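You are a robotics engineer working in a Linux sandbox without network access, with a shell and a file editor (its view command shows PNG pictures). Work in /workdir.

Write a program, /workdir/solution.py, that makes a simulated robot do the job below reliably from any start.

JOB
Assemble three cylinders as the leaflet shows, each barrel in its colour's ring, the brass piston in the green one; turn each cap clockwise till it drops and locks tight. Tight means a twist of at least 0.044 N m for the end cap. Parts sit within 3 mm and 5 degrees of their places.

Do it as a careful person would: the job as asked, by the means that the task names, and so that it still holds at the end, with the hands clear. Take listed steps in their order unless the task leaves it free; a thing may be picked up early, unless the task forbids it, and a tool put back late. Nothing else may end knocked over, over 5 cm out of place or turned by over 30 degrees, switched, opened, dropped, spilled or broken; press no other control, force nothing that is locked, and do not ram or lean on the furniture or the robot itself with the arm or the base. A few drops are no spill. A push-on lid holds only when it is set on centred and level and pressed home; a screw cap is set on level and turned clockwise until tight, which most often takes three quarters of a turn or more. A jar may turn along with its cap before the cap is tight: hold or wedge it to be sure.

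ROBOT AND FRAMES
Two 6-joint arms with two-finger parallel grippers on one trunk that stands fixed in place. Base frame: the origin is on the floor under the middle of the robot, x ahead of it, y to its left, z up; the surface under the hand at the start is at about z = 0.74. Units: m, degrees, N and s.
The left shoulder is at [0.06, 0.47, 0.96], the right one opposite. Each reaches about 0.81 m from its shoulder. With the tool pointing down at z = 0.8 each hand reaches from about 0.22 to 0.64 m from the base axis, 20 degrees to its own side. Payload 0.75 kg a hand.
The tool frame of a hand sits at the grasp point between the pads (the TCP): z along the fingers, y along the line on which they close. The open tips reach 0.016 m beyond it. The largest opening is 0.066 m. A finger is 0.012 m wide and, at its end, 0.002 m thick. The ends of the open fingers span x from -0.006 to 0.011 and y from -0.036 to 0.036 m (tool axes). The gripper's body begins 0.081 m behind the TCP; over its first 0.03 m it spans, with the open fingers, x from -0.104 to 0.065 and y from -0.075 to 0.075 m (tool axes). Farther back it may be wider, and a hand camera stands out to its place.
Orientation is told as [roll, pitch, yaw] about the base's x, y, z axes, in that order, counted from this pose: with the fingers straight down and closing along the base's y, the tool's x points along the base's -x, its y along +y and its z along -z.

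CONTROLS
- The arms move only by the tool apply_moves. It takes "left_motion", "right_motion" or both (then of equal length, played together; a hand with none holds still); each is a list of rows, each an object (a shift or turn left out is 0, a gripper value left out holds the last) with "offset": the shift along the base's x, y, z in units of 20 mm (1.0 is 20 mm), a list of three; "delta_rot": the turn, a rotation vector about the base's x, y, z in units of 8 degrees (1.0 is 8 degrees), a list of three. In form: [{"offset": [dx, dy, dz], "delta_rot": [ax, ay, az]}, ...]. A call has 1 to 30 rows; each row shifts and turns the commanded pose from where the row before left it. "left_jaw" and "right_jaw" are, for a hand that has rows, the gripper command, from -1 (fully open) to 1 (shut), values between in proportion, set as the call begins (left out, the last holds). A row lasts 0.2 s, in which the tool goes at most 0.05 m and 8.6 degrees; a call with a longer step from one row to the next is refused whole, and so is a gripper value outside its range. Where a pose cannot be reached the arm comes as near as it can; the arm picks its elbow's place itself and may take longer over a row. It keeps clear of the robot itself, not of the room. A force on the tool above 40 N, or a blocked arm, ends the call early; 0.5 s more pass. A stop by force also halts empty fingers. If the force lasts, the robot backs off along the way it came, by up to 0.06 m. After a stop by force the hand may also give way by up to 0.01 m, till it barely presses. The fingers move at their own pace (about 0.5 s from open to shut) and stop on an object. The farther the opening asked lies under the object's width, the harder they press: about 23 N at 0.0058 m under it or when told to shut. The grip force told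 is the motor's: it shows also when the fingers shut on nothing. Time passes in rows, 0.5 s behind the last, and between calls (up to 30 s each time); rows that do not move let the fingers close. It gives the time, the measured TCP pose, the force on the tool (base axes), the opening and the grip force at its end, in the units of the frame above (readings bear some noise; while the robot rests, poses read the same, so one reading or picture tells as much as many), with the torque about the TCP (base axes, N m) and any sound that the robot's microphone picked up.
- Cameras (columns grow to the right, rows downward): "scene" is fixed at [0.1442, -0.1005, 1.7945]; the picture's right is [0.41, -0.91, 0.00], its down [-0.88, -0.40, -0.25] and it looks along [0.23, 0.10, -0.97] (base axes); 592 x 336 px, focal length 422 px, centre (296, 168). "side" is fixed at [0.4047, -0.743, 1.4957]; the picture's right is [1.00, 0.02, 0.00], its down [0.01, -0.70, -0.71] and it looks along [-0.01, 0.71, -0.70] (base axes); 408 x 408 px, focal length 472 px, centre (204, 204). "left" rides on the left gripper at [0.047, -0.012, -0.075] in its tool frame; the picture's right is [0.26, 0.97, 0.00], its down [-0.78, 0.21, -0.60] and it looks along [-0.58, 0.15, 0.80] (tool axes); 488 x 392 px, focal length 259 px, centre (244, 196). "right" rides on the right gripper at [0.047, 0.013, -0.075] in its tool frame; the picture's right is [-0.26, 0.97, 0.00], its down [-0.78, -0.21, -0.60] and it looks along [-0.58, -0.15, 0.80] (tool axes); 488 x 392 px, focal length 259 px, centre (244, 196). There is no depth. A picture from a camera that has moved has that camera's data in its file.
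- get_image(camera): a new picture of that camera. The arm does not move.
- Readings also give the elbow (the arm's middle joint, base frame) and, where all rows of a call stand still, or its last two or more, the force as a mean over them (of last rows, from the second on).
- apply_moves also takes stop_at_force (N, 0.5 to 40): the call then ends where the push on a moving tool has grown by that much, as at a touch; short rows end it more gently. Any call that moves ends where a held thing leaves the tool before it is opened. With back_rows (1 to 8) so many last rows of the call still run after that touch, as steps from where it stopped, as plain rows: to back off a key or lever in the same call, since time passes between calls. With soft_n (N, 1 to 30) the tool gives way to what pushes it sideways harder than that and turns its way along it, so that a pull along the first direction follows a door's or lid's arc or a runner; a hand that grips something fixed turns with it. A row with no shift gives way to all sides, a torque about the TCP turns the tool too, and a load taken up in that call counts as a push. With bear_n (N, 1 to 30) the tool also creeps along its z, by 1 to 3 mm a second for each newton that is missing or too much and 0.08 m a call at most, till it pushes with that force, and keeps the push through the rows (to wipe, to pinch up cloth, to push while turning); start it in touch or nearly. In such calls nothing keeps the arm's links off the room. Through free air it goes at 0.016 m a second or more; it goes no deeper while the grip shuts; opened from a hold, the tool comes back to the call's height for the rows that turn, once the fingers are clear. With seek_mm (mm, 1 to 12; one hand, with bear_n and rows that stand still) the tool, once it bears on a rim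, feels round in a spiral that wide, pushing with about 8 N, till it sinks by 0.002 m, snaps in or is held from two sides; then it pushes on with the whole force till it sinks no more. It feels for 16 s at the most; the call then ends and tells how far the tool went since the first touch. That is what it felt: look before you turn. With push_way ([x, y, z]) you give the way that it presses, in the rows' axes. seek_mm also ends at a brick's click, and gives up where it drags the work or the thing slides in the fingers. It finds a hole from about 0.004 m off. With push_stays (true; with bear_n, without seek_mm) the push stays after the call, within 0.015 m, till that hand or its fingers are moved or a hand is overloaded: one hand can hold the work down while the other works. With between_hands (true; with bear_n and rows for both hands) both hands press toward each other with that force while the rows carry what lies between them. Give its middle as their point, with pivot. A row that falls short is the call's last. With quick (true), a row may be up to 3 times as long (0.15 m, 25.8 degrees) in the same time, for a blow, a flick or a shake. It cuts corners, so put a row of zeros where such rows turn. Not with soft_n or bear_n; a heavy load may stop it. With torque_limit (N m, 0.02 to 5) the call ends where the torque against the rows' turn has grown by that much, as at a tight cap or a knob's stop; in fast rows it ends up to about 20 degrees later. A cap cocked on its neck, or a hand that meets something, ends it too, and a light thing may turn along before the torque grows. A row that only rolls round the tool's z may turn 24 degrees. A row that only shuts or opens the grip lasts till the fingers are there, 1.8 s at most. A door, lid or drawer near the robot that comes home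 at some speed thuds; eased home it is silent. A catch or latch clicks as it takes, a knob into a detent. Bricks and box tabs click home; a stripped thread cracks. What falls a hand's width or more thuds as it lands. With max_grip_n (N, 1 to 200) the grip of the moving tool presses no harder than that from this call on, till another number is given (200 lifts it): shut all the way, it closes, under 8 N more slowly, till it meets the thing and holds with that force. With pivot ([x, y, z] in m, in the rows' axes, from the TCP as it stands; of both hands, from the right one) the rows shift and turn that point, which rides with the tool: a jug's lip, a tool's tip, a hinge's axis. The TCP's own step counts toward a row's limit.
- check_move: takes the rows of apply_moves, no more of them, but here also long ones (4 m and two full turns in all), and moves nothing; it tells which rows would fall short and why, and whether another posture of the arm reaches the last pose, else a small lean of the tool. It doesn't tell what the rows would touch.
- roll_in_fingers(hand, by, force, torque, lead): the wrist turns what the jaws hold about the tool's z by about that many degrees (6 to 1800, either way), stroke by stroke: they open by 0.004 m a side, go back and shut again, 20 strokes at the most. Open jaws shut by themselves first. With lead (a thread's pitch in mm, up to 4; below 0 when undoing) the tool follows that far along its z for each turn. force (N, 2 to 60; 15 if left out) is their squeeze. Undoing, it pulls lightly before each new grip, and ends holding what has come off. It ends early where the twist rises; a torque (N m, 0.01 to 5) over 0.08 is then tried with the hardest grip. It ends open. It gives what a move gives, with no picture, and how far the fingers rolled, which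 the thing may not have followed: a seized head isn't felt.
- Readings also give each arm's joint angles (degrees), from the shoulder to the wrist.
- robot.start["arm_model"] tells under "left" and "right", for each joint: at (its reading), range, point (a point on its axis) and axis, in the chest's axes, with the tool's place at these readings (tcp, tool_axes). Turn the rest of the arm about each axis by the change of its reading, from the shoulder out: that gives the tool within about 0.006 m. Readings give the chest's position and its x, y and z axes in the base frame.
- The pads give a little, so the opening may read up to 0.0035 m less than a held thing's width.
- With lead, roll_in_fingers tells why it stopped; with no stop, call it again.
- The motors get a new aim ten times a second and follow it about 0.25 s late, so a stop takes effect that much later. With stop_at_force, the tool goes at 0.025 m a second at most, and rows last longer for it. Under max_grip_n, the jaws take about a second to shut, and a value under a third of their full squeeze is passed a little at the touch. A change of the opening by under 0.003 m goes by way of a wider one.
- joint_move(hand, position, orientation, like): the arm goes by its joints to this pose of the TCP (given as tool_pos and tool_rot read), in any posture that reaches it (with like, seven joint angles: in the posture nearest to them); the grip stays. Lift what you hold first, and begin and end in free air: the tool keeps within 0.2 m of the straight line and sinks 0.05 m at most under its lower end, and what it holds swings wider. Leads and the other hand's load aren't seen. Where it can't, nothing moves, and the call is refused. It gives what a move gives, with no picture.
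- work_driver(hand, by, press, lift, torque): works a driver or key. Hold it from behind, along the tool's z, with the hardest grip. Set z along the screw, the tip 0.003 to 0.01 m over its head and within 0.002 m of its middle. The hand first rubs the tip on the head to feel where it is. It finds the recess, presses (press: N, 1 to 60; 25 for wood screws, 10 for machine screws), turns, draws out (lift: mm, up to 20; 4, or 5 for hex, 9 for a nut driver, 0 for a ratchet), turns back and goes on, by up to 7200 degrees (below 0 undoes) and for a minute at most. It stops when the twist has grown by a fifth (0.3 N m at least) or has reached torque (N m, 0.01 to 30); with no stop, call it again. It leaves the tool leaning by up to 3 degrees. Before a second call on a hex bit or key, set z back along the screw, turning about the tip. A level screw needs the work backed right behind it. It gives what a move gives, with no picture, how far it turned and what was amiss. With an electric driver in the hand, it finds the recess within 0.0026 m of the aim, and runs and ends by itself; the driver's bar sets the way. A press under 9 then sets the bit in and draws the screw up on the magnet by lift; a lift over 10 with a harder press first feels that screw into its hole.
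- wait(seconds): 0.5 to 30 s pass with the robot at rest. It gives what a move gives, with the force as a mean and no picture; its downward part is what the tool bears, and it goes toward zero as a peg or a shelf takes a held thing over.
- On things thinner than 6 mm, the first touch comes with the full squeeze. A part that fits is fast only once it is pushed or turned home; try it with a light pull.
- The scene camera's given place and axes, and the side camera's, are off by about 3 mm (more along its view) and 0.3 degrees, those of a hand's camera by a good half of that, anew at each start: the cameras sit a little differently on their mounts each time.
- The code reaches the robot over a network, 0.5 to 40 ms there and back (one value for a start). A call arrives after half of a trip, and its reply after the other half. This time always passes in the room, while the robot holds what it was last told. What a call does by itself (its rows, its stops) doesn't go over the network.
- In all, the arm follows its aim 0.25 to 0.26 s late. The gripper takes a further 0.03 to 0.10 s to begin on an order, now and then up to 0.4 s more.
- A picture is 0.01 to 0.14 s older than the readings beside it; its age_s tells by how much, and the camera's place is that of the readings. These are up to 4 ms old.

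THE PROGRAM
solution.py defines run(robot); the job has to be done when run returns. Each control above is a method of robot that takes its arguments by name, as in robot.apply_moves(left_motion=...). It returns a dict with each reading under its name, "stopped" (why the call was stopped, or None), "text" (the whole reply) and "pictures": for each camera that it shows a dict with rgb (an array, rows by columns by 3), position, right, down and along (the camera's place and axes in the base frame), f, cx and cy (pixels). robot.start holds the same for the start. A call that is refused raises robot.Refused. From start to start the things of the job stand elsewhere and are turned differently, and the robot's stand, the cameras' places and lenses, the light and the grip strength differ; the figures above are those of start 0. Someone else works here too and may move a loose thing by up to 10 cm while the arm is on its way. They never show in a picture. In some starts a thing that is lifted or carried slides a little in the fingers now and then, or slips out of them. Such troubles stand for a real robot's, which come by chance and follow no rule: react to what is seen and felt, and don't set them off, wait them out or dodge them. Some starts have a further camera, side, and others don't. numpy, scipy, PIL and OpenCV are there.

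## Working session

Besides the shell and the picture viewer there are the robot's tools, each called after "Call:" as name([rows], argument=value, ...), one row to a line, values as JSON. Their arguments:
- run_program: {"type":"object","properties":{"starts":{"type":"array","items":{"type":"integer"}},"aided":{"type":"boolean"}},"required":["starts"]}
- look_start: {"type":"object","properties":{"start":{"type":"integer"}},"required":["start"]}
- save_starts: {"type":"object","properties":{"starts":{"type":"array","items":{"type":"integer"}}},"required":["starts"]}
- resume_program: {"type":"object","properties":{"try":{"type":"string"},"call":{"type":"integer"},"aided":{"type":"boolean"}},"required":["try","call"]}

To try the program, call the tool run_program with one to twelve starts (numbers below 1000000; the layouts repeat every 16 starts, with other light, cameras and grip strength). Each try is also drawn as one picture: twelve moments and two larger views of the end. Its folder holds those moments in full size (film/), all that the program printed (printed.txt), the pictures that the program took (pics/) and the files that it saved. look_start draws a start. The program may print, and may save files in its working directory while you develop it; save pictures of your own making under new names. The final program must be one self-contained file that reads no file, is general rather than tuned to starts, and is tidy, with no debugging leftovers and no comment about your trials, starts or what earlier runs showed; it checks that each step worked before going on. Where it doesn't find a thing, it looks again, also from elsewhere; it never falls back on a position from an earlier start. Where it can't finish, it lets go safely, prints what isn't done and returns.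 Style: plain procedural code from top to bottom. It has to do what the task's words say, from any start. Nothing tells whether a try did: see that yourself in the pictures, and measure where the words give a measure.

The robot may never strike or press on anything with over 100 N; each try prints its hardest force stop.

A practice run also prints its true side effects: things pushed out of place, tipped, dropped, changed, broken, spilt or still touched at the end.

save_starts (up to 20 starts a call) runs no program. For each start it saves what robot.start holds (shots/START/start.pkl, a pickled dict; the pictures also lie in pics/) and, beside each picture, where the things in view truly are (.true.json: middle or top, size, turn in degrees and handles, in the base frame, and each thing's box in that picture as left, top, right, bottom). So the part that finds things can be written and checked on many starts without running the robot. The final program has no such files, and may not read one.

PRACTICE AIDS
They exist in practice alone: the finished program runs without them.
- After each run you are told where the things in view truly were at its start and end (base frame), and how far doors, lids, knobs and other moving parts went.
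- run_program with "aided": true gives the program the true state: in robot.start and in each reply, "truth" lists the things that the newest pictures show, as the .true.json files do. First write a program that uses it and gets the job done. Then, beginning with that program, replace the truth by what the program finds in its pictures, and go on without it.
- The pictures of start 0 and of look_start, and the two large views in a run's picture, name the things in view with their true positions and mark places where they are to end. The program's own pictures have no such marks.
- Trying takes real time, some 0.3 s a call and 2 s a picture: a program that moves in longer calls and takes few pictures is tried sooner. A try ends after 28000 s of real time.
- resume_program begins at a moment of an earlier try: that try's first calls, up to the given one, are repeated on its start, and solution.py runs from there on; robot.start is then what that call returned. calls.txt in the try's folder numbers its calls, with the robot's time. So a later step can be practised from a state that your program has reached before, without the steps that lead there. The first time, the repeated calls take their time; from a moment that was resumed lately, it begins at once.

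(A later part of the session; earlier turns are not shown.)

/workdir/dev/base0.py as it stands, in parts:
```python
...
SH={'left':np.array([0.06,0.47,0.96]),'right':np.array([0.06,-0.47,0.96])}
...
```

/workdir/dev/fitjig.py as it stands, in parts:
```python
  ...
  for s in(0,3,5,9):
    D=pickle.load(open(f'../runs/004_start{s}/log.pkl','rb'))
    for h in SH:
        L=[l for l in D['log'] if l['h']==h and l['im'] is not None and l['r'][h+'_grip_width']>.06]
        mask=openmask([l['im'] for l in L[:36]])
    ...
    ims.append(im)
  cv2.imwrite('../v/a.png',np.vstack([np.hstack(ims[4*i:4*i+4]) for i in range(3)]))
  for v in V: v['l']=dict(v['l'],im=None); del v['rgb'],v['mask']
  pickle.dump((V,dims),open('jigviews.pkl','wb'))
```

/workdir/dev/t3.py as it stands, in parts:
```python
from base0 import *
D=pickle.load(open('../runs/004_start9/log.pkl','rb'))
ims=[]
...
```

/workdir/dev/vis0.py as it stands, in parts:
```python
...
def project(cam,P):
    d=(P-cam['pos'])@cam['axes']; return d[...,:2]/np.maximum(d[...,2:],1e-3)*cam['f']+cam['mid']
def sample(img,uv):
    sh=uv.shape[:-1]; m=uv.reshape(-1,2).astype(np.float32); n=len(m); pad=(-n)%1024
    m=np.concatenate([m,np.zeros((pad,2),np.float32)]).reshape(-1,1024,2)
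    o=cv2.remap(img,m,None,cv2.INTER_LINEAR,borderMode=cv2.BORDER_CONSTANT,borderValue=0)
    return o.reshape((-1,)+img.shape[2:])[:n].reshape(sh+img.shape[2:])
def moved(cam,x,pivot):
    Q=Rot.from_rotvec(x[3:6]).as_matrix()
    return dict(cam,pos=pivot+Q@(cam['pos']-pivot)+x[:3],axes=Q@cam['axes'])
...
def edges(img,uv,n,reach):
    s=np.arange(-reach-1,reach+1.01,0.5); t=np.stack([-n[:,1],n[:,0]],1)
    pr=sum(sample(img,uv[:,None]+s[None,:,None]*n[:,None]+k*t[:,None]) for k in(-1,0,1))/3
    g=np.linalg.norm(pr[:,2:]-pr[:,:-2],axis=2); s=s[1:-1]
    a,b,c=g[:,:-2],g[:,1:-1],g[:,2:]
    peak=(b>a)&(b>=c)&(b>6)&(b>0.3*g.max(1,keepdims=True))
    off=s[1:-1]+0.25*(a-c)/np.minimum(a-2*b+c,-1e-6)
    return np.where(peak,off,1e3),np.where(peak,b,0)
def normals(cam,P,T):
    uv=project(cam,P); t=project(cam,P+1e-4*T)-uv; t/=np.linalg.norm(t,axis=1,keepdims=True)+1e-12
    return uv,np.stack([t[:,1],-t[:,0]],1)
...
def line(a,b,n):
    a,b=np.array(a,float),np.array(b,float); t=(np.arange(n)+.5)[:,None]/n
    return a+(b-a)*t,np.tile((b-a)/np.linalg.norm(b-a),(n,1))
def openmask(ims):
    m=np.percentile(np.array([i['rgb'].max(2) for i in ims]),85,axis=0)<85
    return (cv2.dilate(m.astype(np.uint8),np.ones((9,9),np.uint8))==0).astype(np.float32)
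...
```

```bash
cd /workdir/dev; cat > t6.py <<'E'
from vis0 import *
D=pickle.load(open('../runs/004_start9/log.pkl','rb'))
h='right'
L=[l for l in D['log'] if l['h']==h and l['im'] is not None][-5:]
ims=[]
for l in [L[4],L[1],L[2],L[3]]:
    im=cv2.resize((np.clip(l['im']['rgb'][:,:,::-1]/130.,0,1)**0.7*255).astype(np.uint8),None,fx=2,fy=2,interpolation=cv2.INTER_CUBIC)
    for x in range(0,488,50):
        for y in range(100,392,50): cv2.circle(im,(2*x+1,2*y+1),2,(0,0,255),-1)
        cv2.putText(im,str(x),(2*x,195),0,.45,(0,0,255))
    for y in range(100,392,50): cv2.putText(im,str(y),(5,2*y+15),0,.45,(0,0,255))
    ims.append(im[180:])
cv2.imwrite('../v/a.png',np.vstack([np.hstack(ims[:2]),np.hstack(ims[2:])]))
E
python3 t6.py
```

```text
(no output)
```

View /workdir/v/a.png

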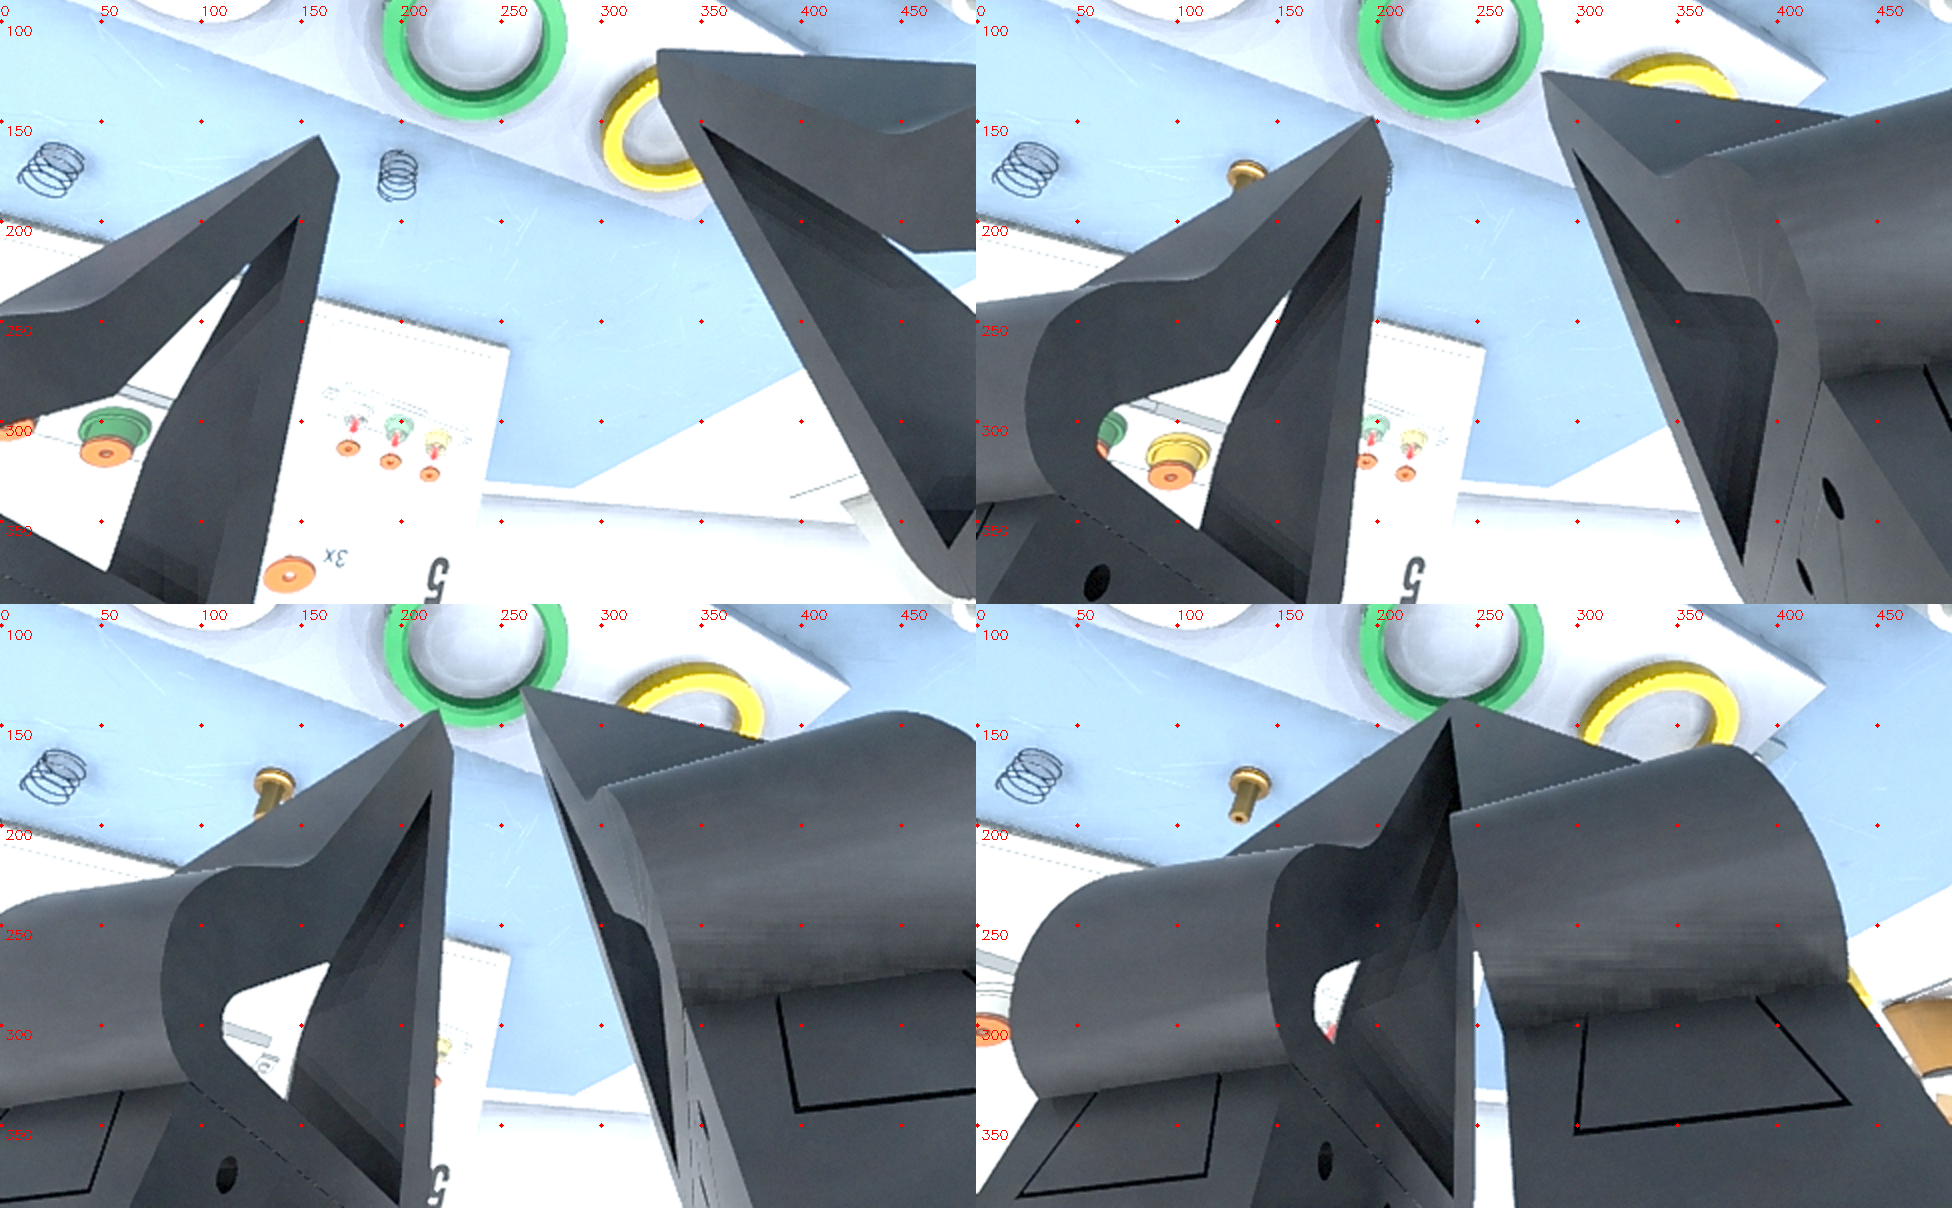

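```bash
cd /workdir/dev; cat > t7.py <<'E'
from vis0 import *
np.set_printoptions(precision=2,suppress=True,linewidth=220)
def nominal(h):
    s=1 if h=='right' else -1
    C=np.array([[-.256*s,.9667,0],[-.7755,-.2053*s,-.597],[-.577,-.153*s,.8022]]).T; u,_,v=np.linalg.svd(C)
    return dict(pos=np.array([.047,.0124*s,-.0758]),axes=u@v,f=258.8,mid=np.array([243.5,195.5]))
cam=nominal('right'); cam['pos']=cam['pos']+[.0008,-.0004,-.0003]
obs=dict(A=[(-66,158.2,157.2),(66,328.2,114.2),(-33,197.2,147.7),(33,282.7,124.7),(-16.1,218.2,141.7),(16.1,260.7,130.2),(.001,239.2,135.7)],
B=[(-66,169.2,177.7),(66,328.7,138.2),(-33,206.7,169.7),(33,286.2,148.7)],
K=[(-66,49.7,239.7),(66,444.7,156.2),(-33,116.7,228.2),(33,343.2,178.7),(-16.1,153.7,219.7),(16.1,294.7,187.2)],
H=[(-33,71.7,231.2),(33,364.2,167.7),(-16.1,109.7,221.7),(16.1,301.7,181.2),(-.001,171.7,210.2),(.001,237.2,194.7)],
O=[(16.1,444.7,143.2),(.001,366.7,159.7),(-.001,66.7,225.7)])
def place(P,w): P=np.array(P,float); return P*[1,np.sign(w),1]/1000+[0,w/2000,0]
for k,o in obs.items():
    r=least_squares(lambda P:np.concatenate([project(cam,place(P,w))-(u,v) for w,u,v in o]),[0,0,0.]); print(k,r.x,r.fun.std())
# line fit
W=[]
for s in(0,3,5,9):
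    D=pickle.load(open(f'../runs/004_start{s}/log.pkl','rb'))
    for h in SH:
        L=[l for l in D['log'] if l['h']==h and l['im'] is not None]
        for l in L[-5:-2]+L[-1:]+L[3:20:8]:
            W.append(dict(c=(s,h),h=h,w=l['r'][h+'_grip_width']*1000,img=cv2.GaussianBlur(l['im']['rgb'].astype(np.float32),(0,0),.6)))
cams=sorted({w['c'] for w in W})
x=np.r_[6,0,16,-6,0,16,-6,2,14,20,6,2,np.zeros(24)]
def lines(x):
    A,B=x[:3],x[3:6]; return [line(A+(B-A)*.15,B+(A-B)*.15,12),line(B+[0,0,-2],(x[6],x[7],-40),40),line((x[10],x[11],12),(x[8],x[9],-20),30)]
def pts(x,w,sg):
    L=lines(x); P=np.concatenate([l[0] for l in L]); T=np.concatenate([l[1] for l in L])
    cam=nominal(w['h']); i=cams.index(w['c']); cam['pos']=cam['pos']+x[12+3*i:15+3*i]/1000
    return cam,place(P,sg*w['w']),T*[1,sg,1]
t0={(0,'left'):(2.8,-1.8),(0,'right'):(-1.2,2.3),(3,'left'):(.7,.4),(3,'right'):(-1.1,1.3),(5,'left'):(1.2,-.4),(5,'right'):(2.5,-1),(9,'left'):(1.7,.3),(9,'right'):(.8,-.4)}
for i,c in enumerate(cams): x[12+3*i:14+3*i]=t0[c]
x0=x.copy()
for reach in(14,10,6,3,2):
    M=[]
    for w in W:
        for sg in(1,-1):
            uv,n=normals(*pts(x,w,sg)); off,g=edges(w['img'],uv,n,reach); o=off[np.arange(len(g)),g.argmax(1)]
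            k=(o<100)&(uv>16).all(1)&(uv<(470,375)).all(1)
            if w['w']<40: k[62:]=False
            M.append((w,sg,k,n[k],(uv*n).sum(1)[k]+o[k]))
    def f(x): return np.concatenate([(project(*pts(x,w,sg)[:2])[k]*n).sum(1)-t for w,sg,k,n,t in M]+[(x-x0)[12:]*.3,(x-x0)[:12]*[10,.1,10,.1,.1,.1,.01,.01,.01,.01,.01,.01]])
    r=least_squares(f,x,loss='soft_l1',f_scale=reach/8,max_nfev=15); x=r.x; print(np.median(abs(r.fun)),x[:12])
for i,c in enumerate(cams): print(c,x[12+3*i:15+3*i],t0[c])
E
python3 t7.py
```

```text
A [ 9.24  0.23 15.47] 0.4841296276747265
B [-0.43 -0.21 14.89] 0.8361801227239678
K [ 18.82   6.3  -37.09] 1.186803306309591
H [ 26.61   6.08 -46.24] 3.660151442523776
O [ 26.75  24.7  -44.7 ] 4.581334868886496
0.27661265369638954 [  5.99  -0.41  16.25  -2.18   0.48  12.8  -16.96   4.93  16.09  18.69   9.93   4.03]
0.20337398616025837 [  6.    -0.29  16.    -1.56   0.16  17.46 -21.17   5.72  15.93  18.85   9.6    4.35]
0.18117798562145992 [  6.    -0.12  16.    -1.38   0.16  16.79 -21.23   5.74  16.1   18.85   9.79   4.28]
0.16906971430003637 [  6.    -0.15  16.    -1.3    0.12  16.77 -21.13   5.7   16.17  18.83   9.87   4.2 ]
0.16053450714935025 [  6.    -0.16  16.    -1.27   0.11  16.79 -21.     5.64  16.19  18.82   9.9    4.15]
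(0, 'left') [ 2.63 -1.14 -0.66] (2.8, -1.8)
(0, 'right') [-1.13  2.11  2.8 ] (-1.2, 2.3)
(3, 'left') [0.61 0.39 0.26] (0.7, 0.4)
(3, 'right') [-1.07  1.19  2.01] (-1.1, 1.3)
(5, 'left') [ 1.39 -0.05  0.34] (1.2, -0.4)
(5, 'right') [ 2.39 -0.9  -1.28] (2.5, -1)
(9, 'left') [1.53 0.32 0.93] (1.7, 0.3)
(9, 'right') [ 1.04 -0.29  0.27] (0.8, -0.4)
```

```bash
cd /workdir/dev; cat > t8.py <<'E'
from vis0 import *
np.set_printoptions(precision=2,suppress=True,linewidth=220)
V,dims=pickle.load(open('jigviews.pkl','rb'))
out={}
for s in(0,3,5,9):
    D=pickle.load(open(f'../runs/004_start{s}/log.pkl','rb'))
    for h in SH:
        L=[l for l in D['log'] if l['h']==h and l['im'] is not None and l['r'][h+'_grip_width']>.06]
        mask=openmask([l['im'] for l in L[:36]])
        for l,v in list(zip(L,[v for v in V if v['s']==s and v['h']==h]))[:36]:
            cam=moved(v['cam'],v['x'],v['p']); cam['pos']=cam['pos']+[0,-.005,0]
            for t in D['truth']:
                if 'size' not in t or t['size'][0]>.05: continue
                c=np.array(t['centre']); d=cam['pos']-c; dist=np.linalg.norm(d); uv=project(cam,c); rad=.033 if t['size'][0]>.03 else .018
                r=rad/dist*259
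                if d@cam['axes'][:,2]>0 or sample(mask,uv+.8*r*np.array([[1,1],[1,-1],[-1,1],[-1,-1],[0,0]])*.75).min()<1: continue
                ex=np.cross([0,0,1],d); ex/=np.linalg.norm(ex); ey=np.cross(ex,d/dist)
                g=np.linspace(-rad,rad,300); P=c+g[None,:,None]*ex+g[:,None,None]*ey
                im=cv2.remap(l['im']['rgb'][:,:,::-1].copy(),project(cam,P).astype(np.float32),None,cv2.INTER_CUBIC)
                ang=np.degrees(np.arccos(d[2]/dist)); cv2.putText(im,'%d %s %d %dmm'%(s,h,ang,dist*1000),(2,12),0,.45,(0,255,255)); cv2.circle(im,(150,150),2,(255,0,255))
                out.setdefault(t['name'],[]).append((dist,ang,im))
rows=[]
for k,o in out.items():
    r=[]
    for a,b in((0,18),(18,30),(30,42),(42,52),(52,62),(62,90)):
        c=[x for x in o if a<=x[1]<b]
        r.append(min(c,key=lambda x:x[0])[2] if c else np.zeros((300,300,3),np.uint8))
    rows.append(np.hstack(r))
cv2.imwrite('../v/a.png',np.vstack(rows))
E
python3 t8.py
```

```text
(no output)
```

View /workdir/v/a.png

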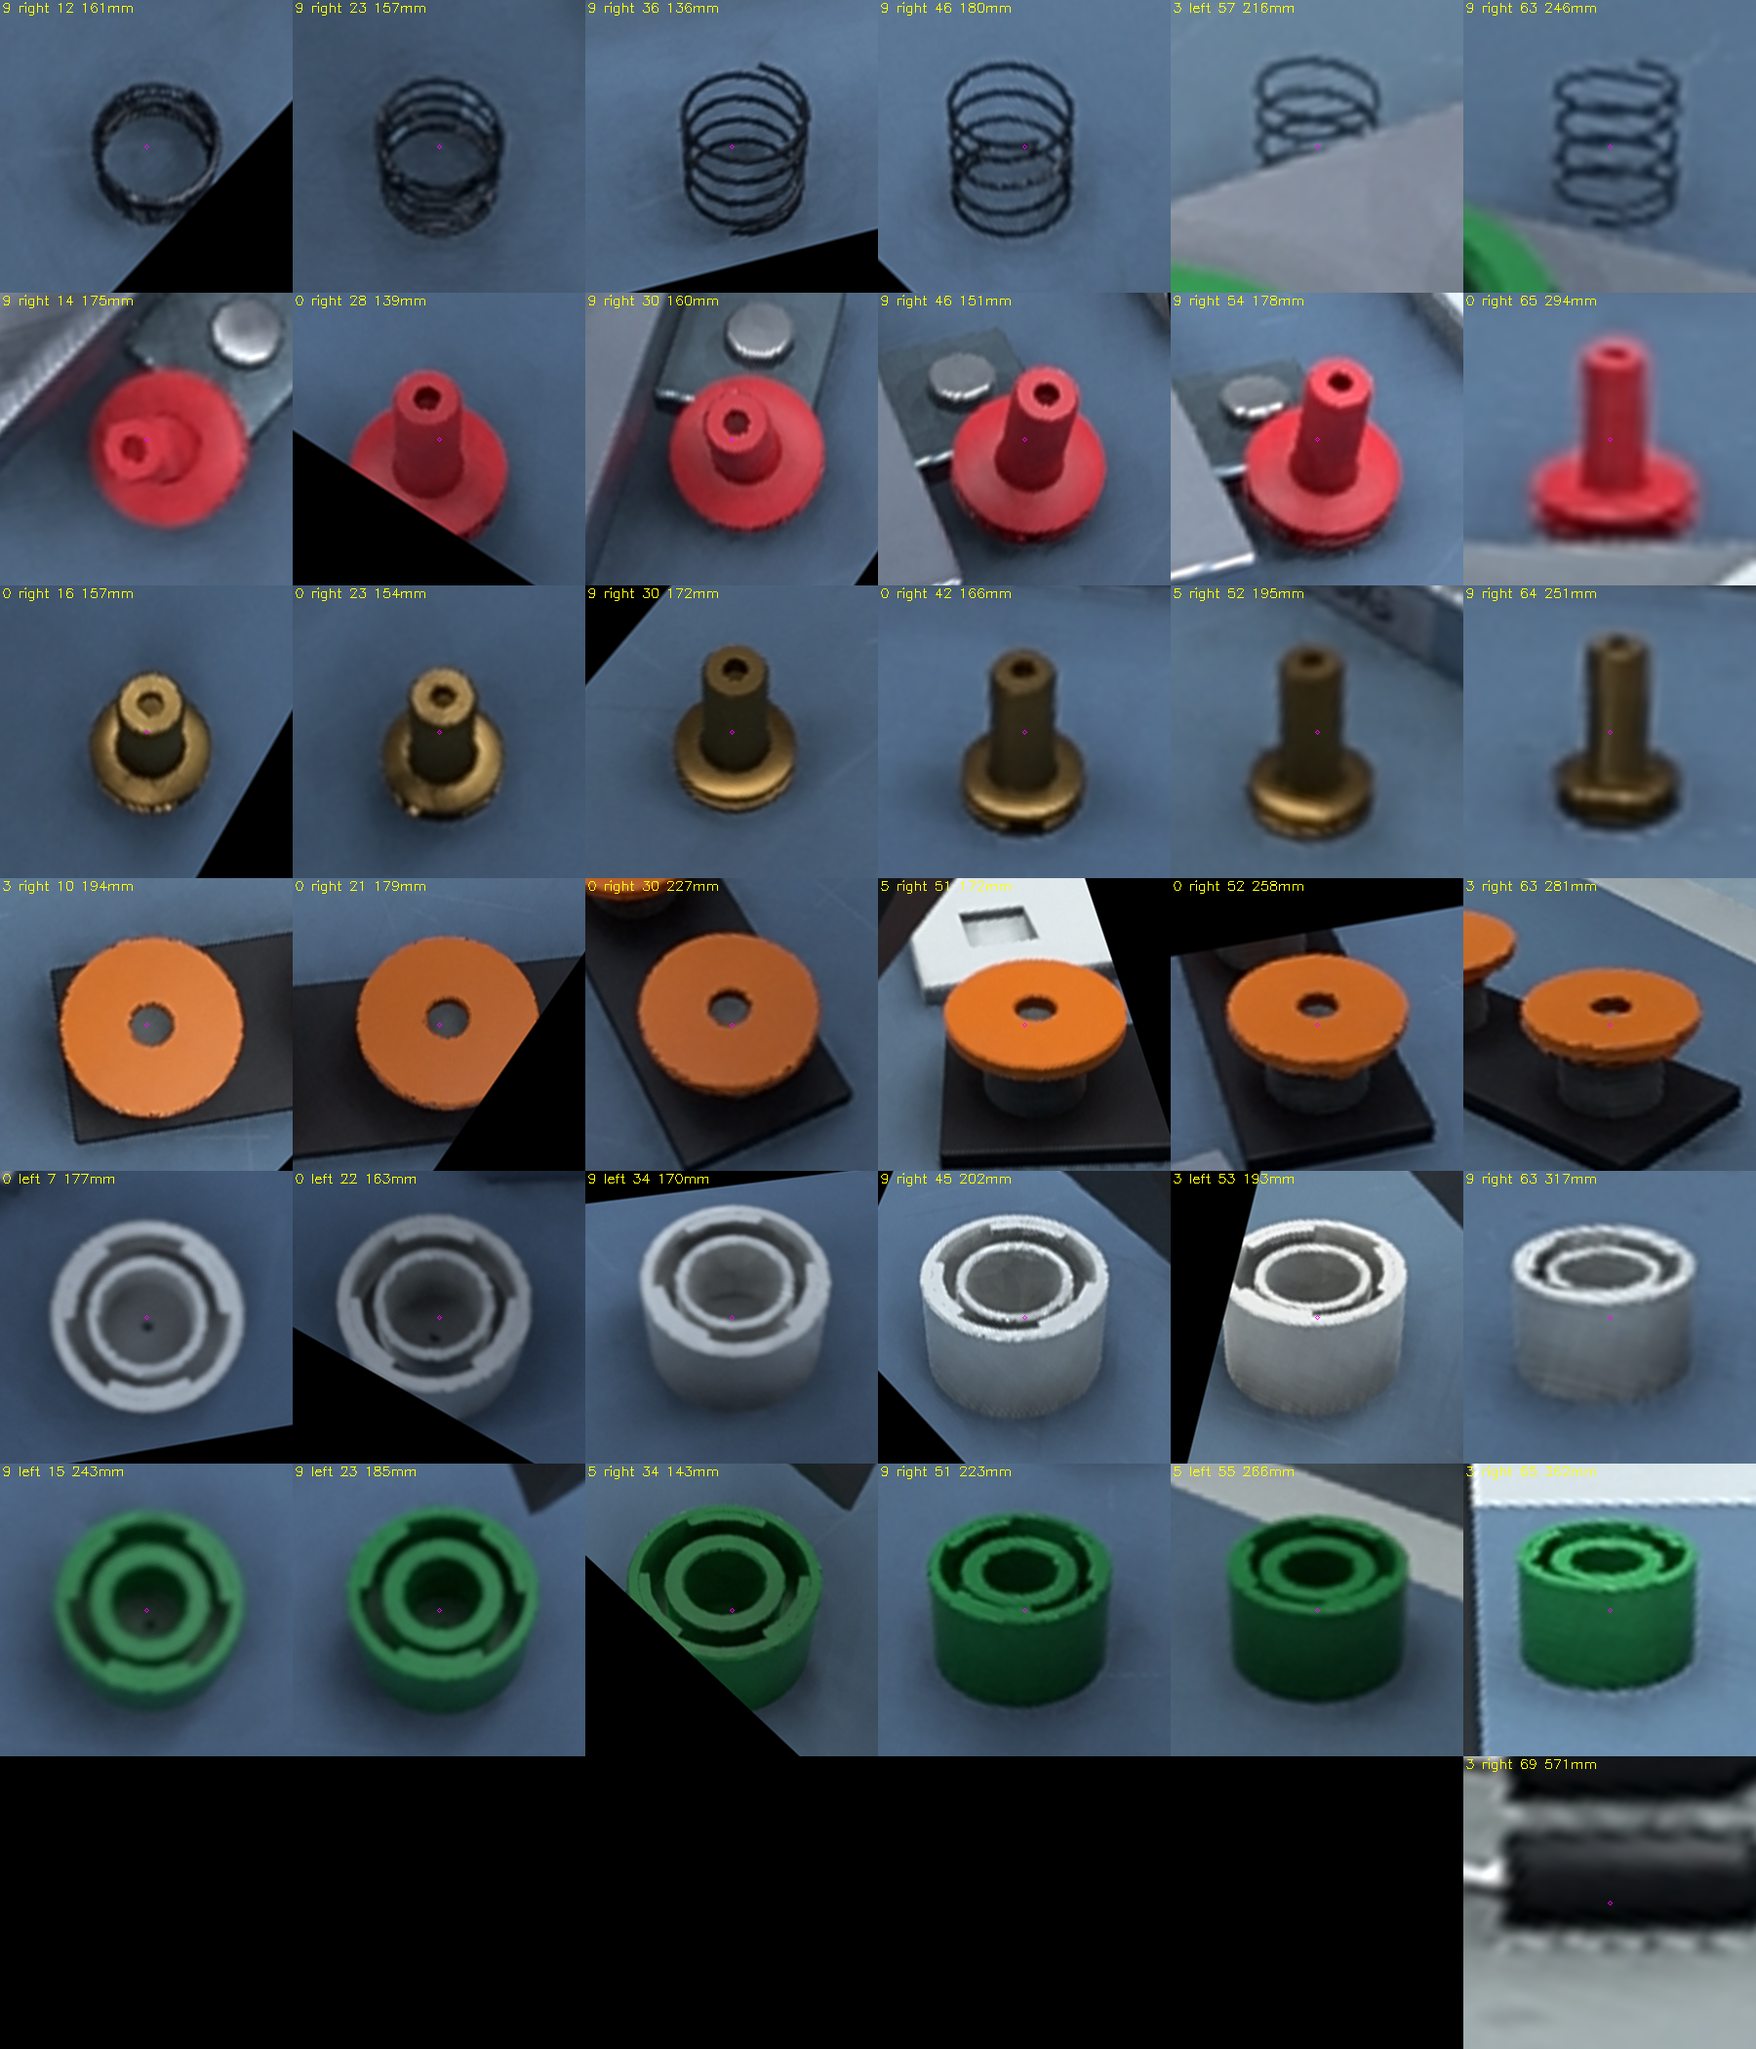

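```bash
cd /workdir; ls; ls dev runs; cat dev/base0.py
```

```text
dev
pics
runs
shots
solution.py
start0
v
dev:
base0.py
fitjig.py
jigviews.pkl
m.py
mont.py
rect.py
t1.py
t2.py
t3.py
t4.py
t5.py
t6.py
t7.py
t8.py
vis0.py

runs:
002_start0
003_start0
004_start0
004_start3
004_start5
004_start9
005_start0
006_start0
import numpy as np, cv2, pickle, time
from scipy.spatial.transform import Rotation as Rot
D0=np.diag([-1.,1,-1])
SH={'left':np.array([0.06,0.47,0.96]),'right':np.array([0.06,-0.47,0.96])}
L1,L2,L3,BEND=0.30585,0.300,0.1997,np.radians(11.227)
def rx(a): c,s=np.cos(a),np.sin(a); return np.array([[1,0,0],[0,c,-s],[0,s,c]])
def ry(a): c,s=np.cos(a),np.sin(a); return np.array([[c,0,s],[0,1,0],[-s,0,c]])
def rz(a): c,s=np.cos(a),np.sin(a); return np.array([[c,-s,0],[s,c,0],[0,0,1]])
def fk(h,q):
    A=rz(q[0]); F=A@ry(q[1]+q[2]); R=F@rz(q[3])@ry(q[4])@rz(q[5])
    return SH[h]+L1*(A@ry(q[1]+BEND))[:,2]+L2*F[:,2]+L3*R[:,2],R
def ik(h,p,R):
    w=p-L3*R[:,2]-SH[h]; d=np.linalg.norm(w)
    c=(d*d-L1*L1-L2*L2)/(2*L1*L2)
    if abs(c)>1: return None
    e=np.arccos(c); q0=np.arctan2(w[1],w[0])
    q1=np.arctan2(np.hypot(w[0],w[1]),w[2])-np.arctan2(L2*np.sin(e),L1+L2*c)-BEND
    q2=e+BEND
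    W=(rz(q0)@ry(q1+q2)).T@R
    return np.array([q0,q1,q2,np.arctan2(W[1,2],W[0,2]),np.arccos(np.clip(W[2,2],-1,1)),np.arctan2(W[2,1],-W[2,0])])
def rpy2R(r): return Rot.from_euler('xyz',r,degrees=True).as_matrix()@D0
def pose(r,h): return np.array(r[h+'_tool_pos']), rpy2R(r[h+'_tool_rot'])
def ori(yaw,tilt): return rz(np.radians(yaw))@ry(np.radians(180-tilt))
def azim(h,p): return np.degrees(np.arctan2(p[1]-SH[h][1],p[0]-SH[h][0]))
def rows_to(p0,R0,p1,R1,step=0.04,ang=8):
    rv=Rot.from_matrix(R1@R0.T).as_rotvec(degrees=True)
    n=int(max(1,np.ceil(np.linalg.norm(p1-p0)/step),np.ceil(np.linalg.norm(rv)/ang)))
    return [{'offset':list((p1-p0)/n/0.02),'delta_rot':list(rv/n/8)} for _ in range(n)]
JIG={0:(.47,-.075),1:(.52,-.075),2:(.47,.025),3:(.42,-.075),4:(.47,.025),5:(.42,.025),6:(.47,-.075),7:(.37,-.125),8:(.47,-.025),9:(.47,-.025),10:(.47,-.025),11:(.52,.075),12:(.42,-.025),13:(.47,-.025),14:(.42,.025),15:(.47,-.075)}
STAND={0:(.386,-.28),1:(.432,-.29),2:(.424,-.235),3:(.329,-.279),4:(.403,-.223),5:(.366,-.23),6:(.313,-.23),7:(.268,-.388),8:(.332,-.242),9:(.341,-.243),10:(.344,-.251),11:(.424,-.162),12:(.34,-.262),13:(.398,-.279),14:(.332,-.177),15:(.405,-.338)}
def layout(truth):
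    c=[t['centre'][:2] for t in truth if t['name']=='cap stand'][0]
    return min(STAND,key=lambda k:np.linalg.norm(np.subtract(STAND[k],c)))
def row(a,b): return {'offset':list((b[0]-a[0])/0.02),'delta_rot':list(Rot.from_matrix(b[1]@a[1].T).as_rotvec(degrees=True)/8)}
def jrows(h,q0,q1):
    for n in range(1,200):
        P=[fk(h,q0+(q1-q0)*i/n) for i in range(n+1)]
        rows=[row(a,b) for a,b in zip(P,P[1:])]
        if all(np.linalg.norm(r['offset'])<2 and np.linalg.norm(r['delta_rot'])<1.05 for r in rows): return rows
def okq(q):
    if q is None: return False
    d=np.degrees(q); return d[2]>28 and -60<d[1]<67 and 12<d[4]<120 and abs(d[3])<120 and abs(d[5])<171
def jac(h,q):
    p,R=fk(h,q); A=rz(q[0]); F=A@ry(q[1]+q[2]); G=F@rz(q[3])
    e=SH[h]+L1*(A@ry(q[1]+BEND))[:,2]; w=e+L2*F[:,2]
    ax=np.array([[0,0,1],A[:,1],A[:,1],F[:,2],G[:,1],R[:,2]]); at=np.array([SH[h],SH[h],e,w,w,w])
    return np.vstack([np.cross(ax,p-at).T,ax.T]),e,np.cross(ax,e-at).T*[1,1,0,0,0,0]
def joints(r,h):
    p,R=pose(r,h); q=ik(h,p,R); J,e,Je=jac(h,q)
    a=np.radians(np.array(r[h+'_joint angles'])[[0,1,3,4,5,6]])*([1]*6 if h=='right' else [-1,1,1,-1,1,-1])
    W=np.array([1e4]*3+[573]*3)[:,None]
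    return q+np.linalg.lstsq(np.vstack([J*W,Je*1e4,np.eye(6)*573]),np.r_[np.zeros(6),(r[h+'_elbow']-e)*1e4,(a-q)*573],rcond=None)[0]
```

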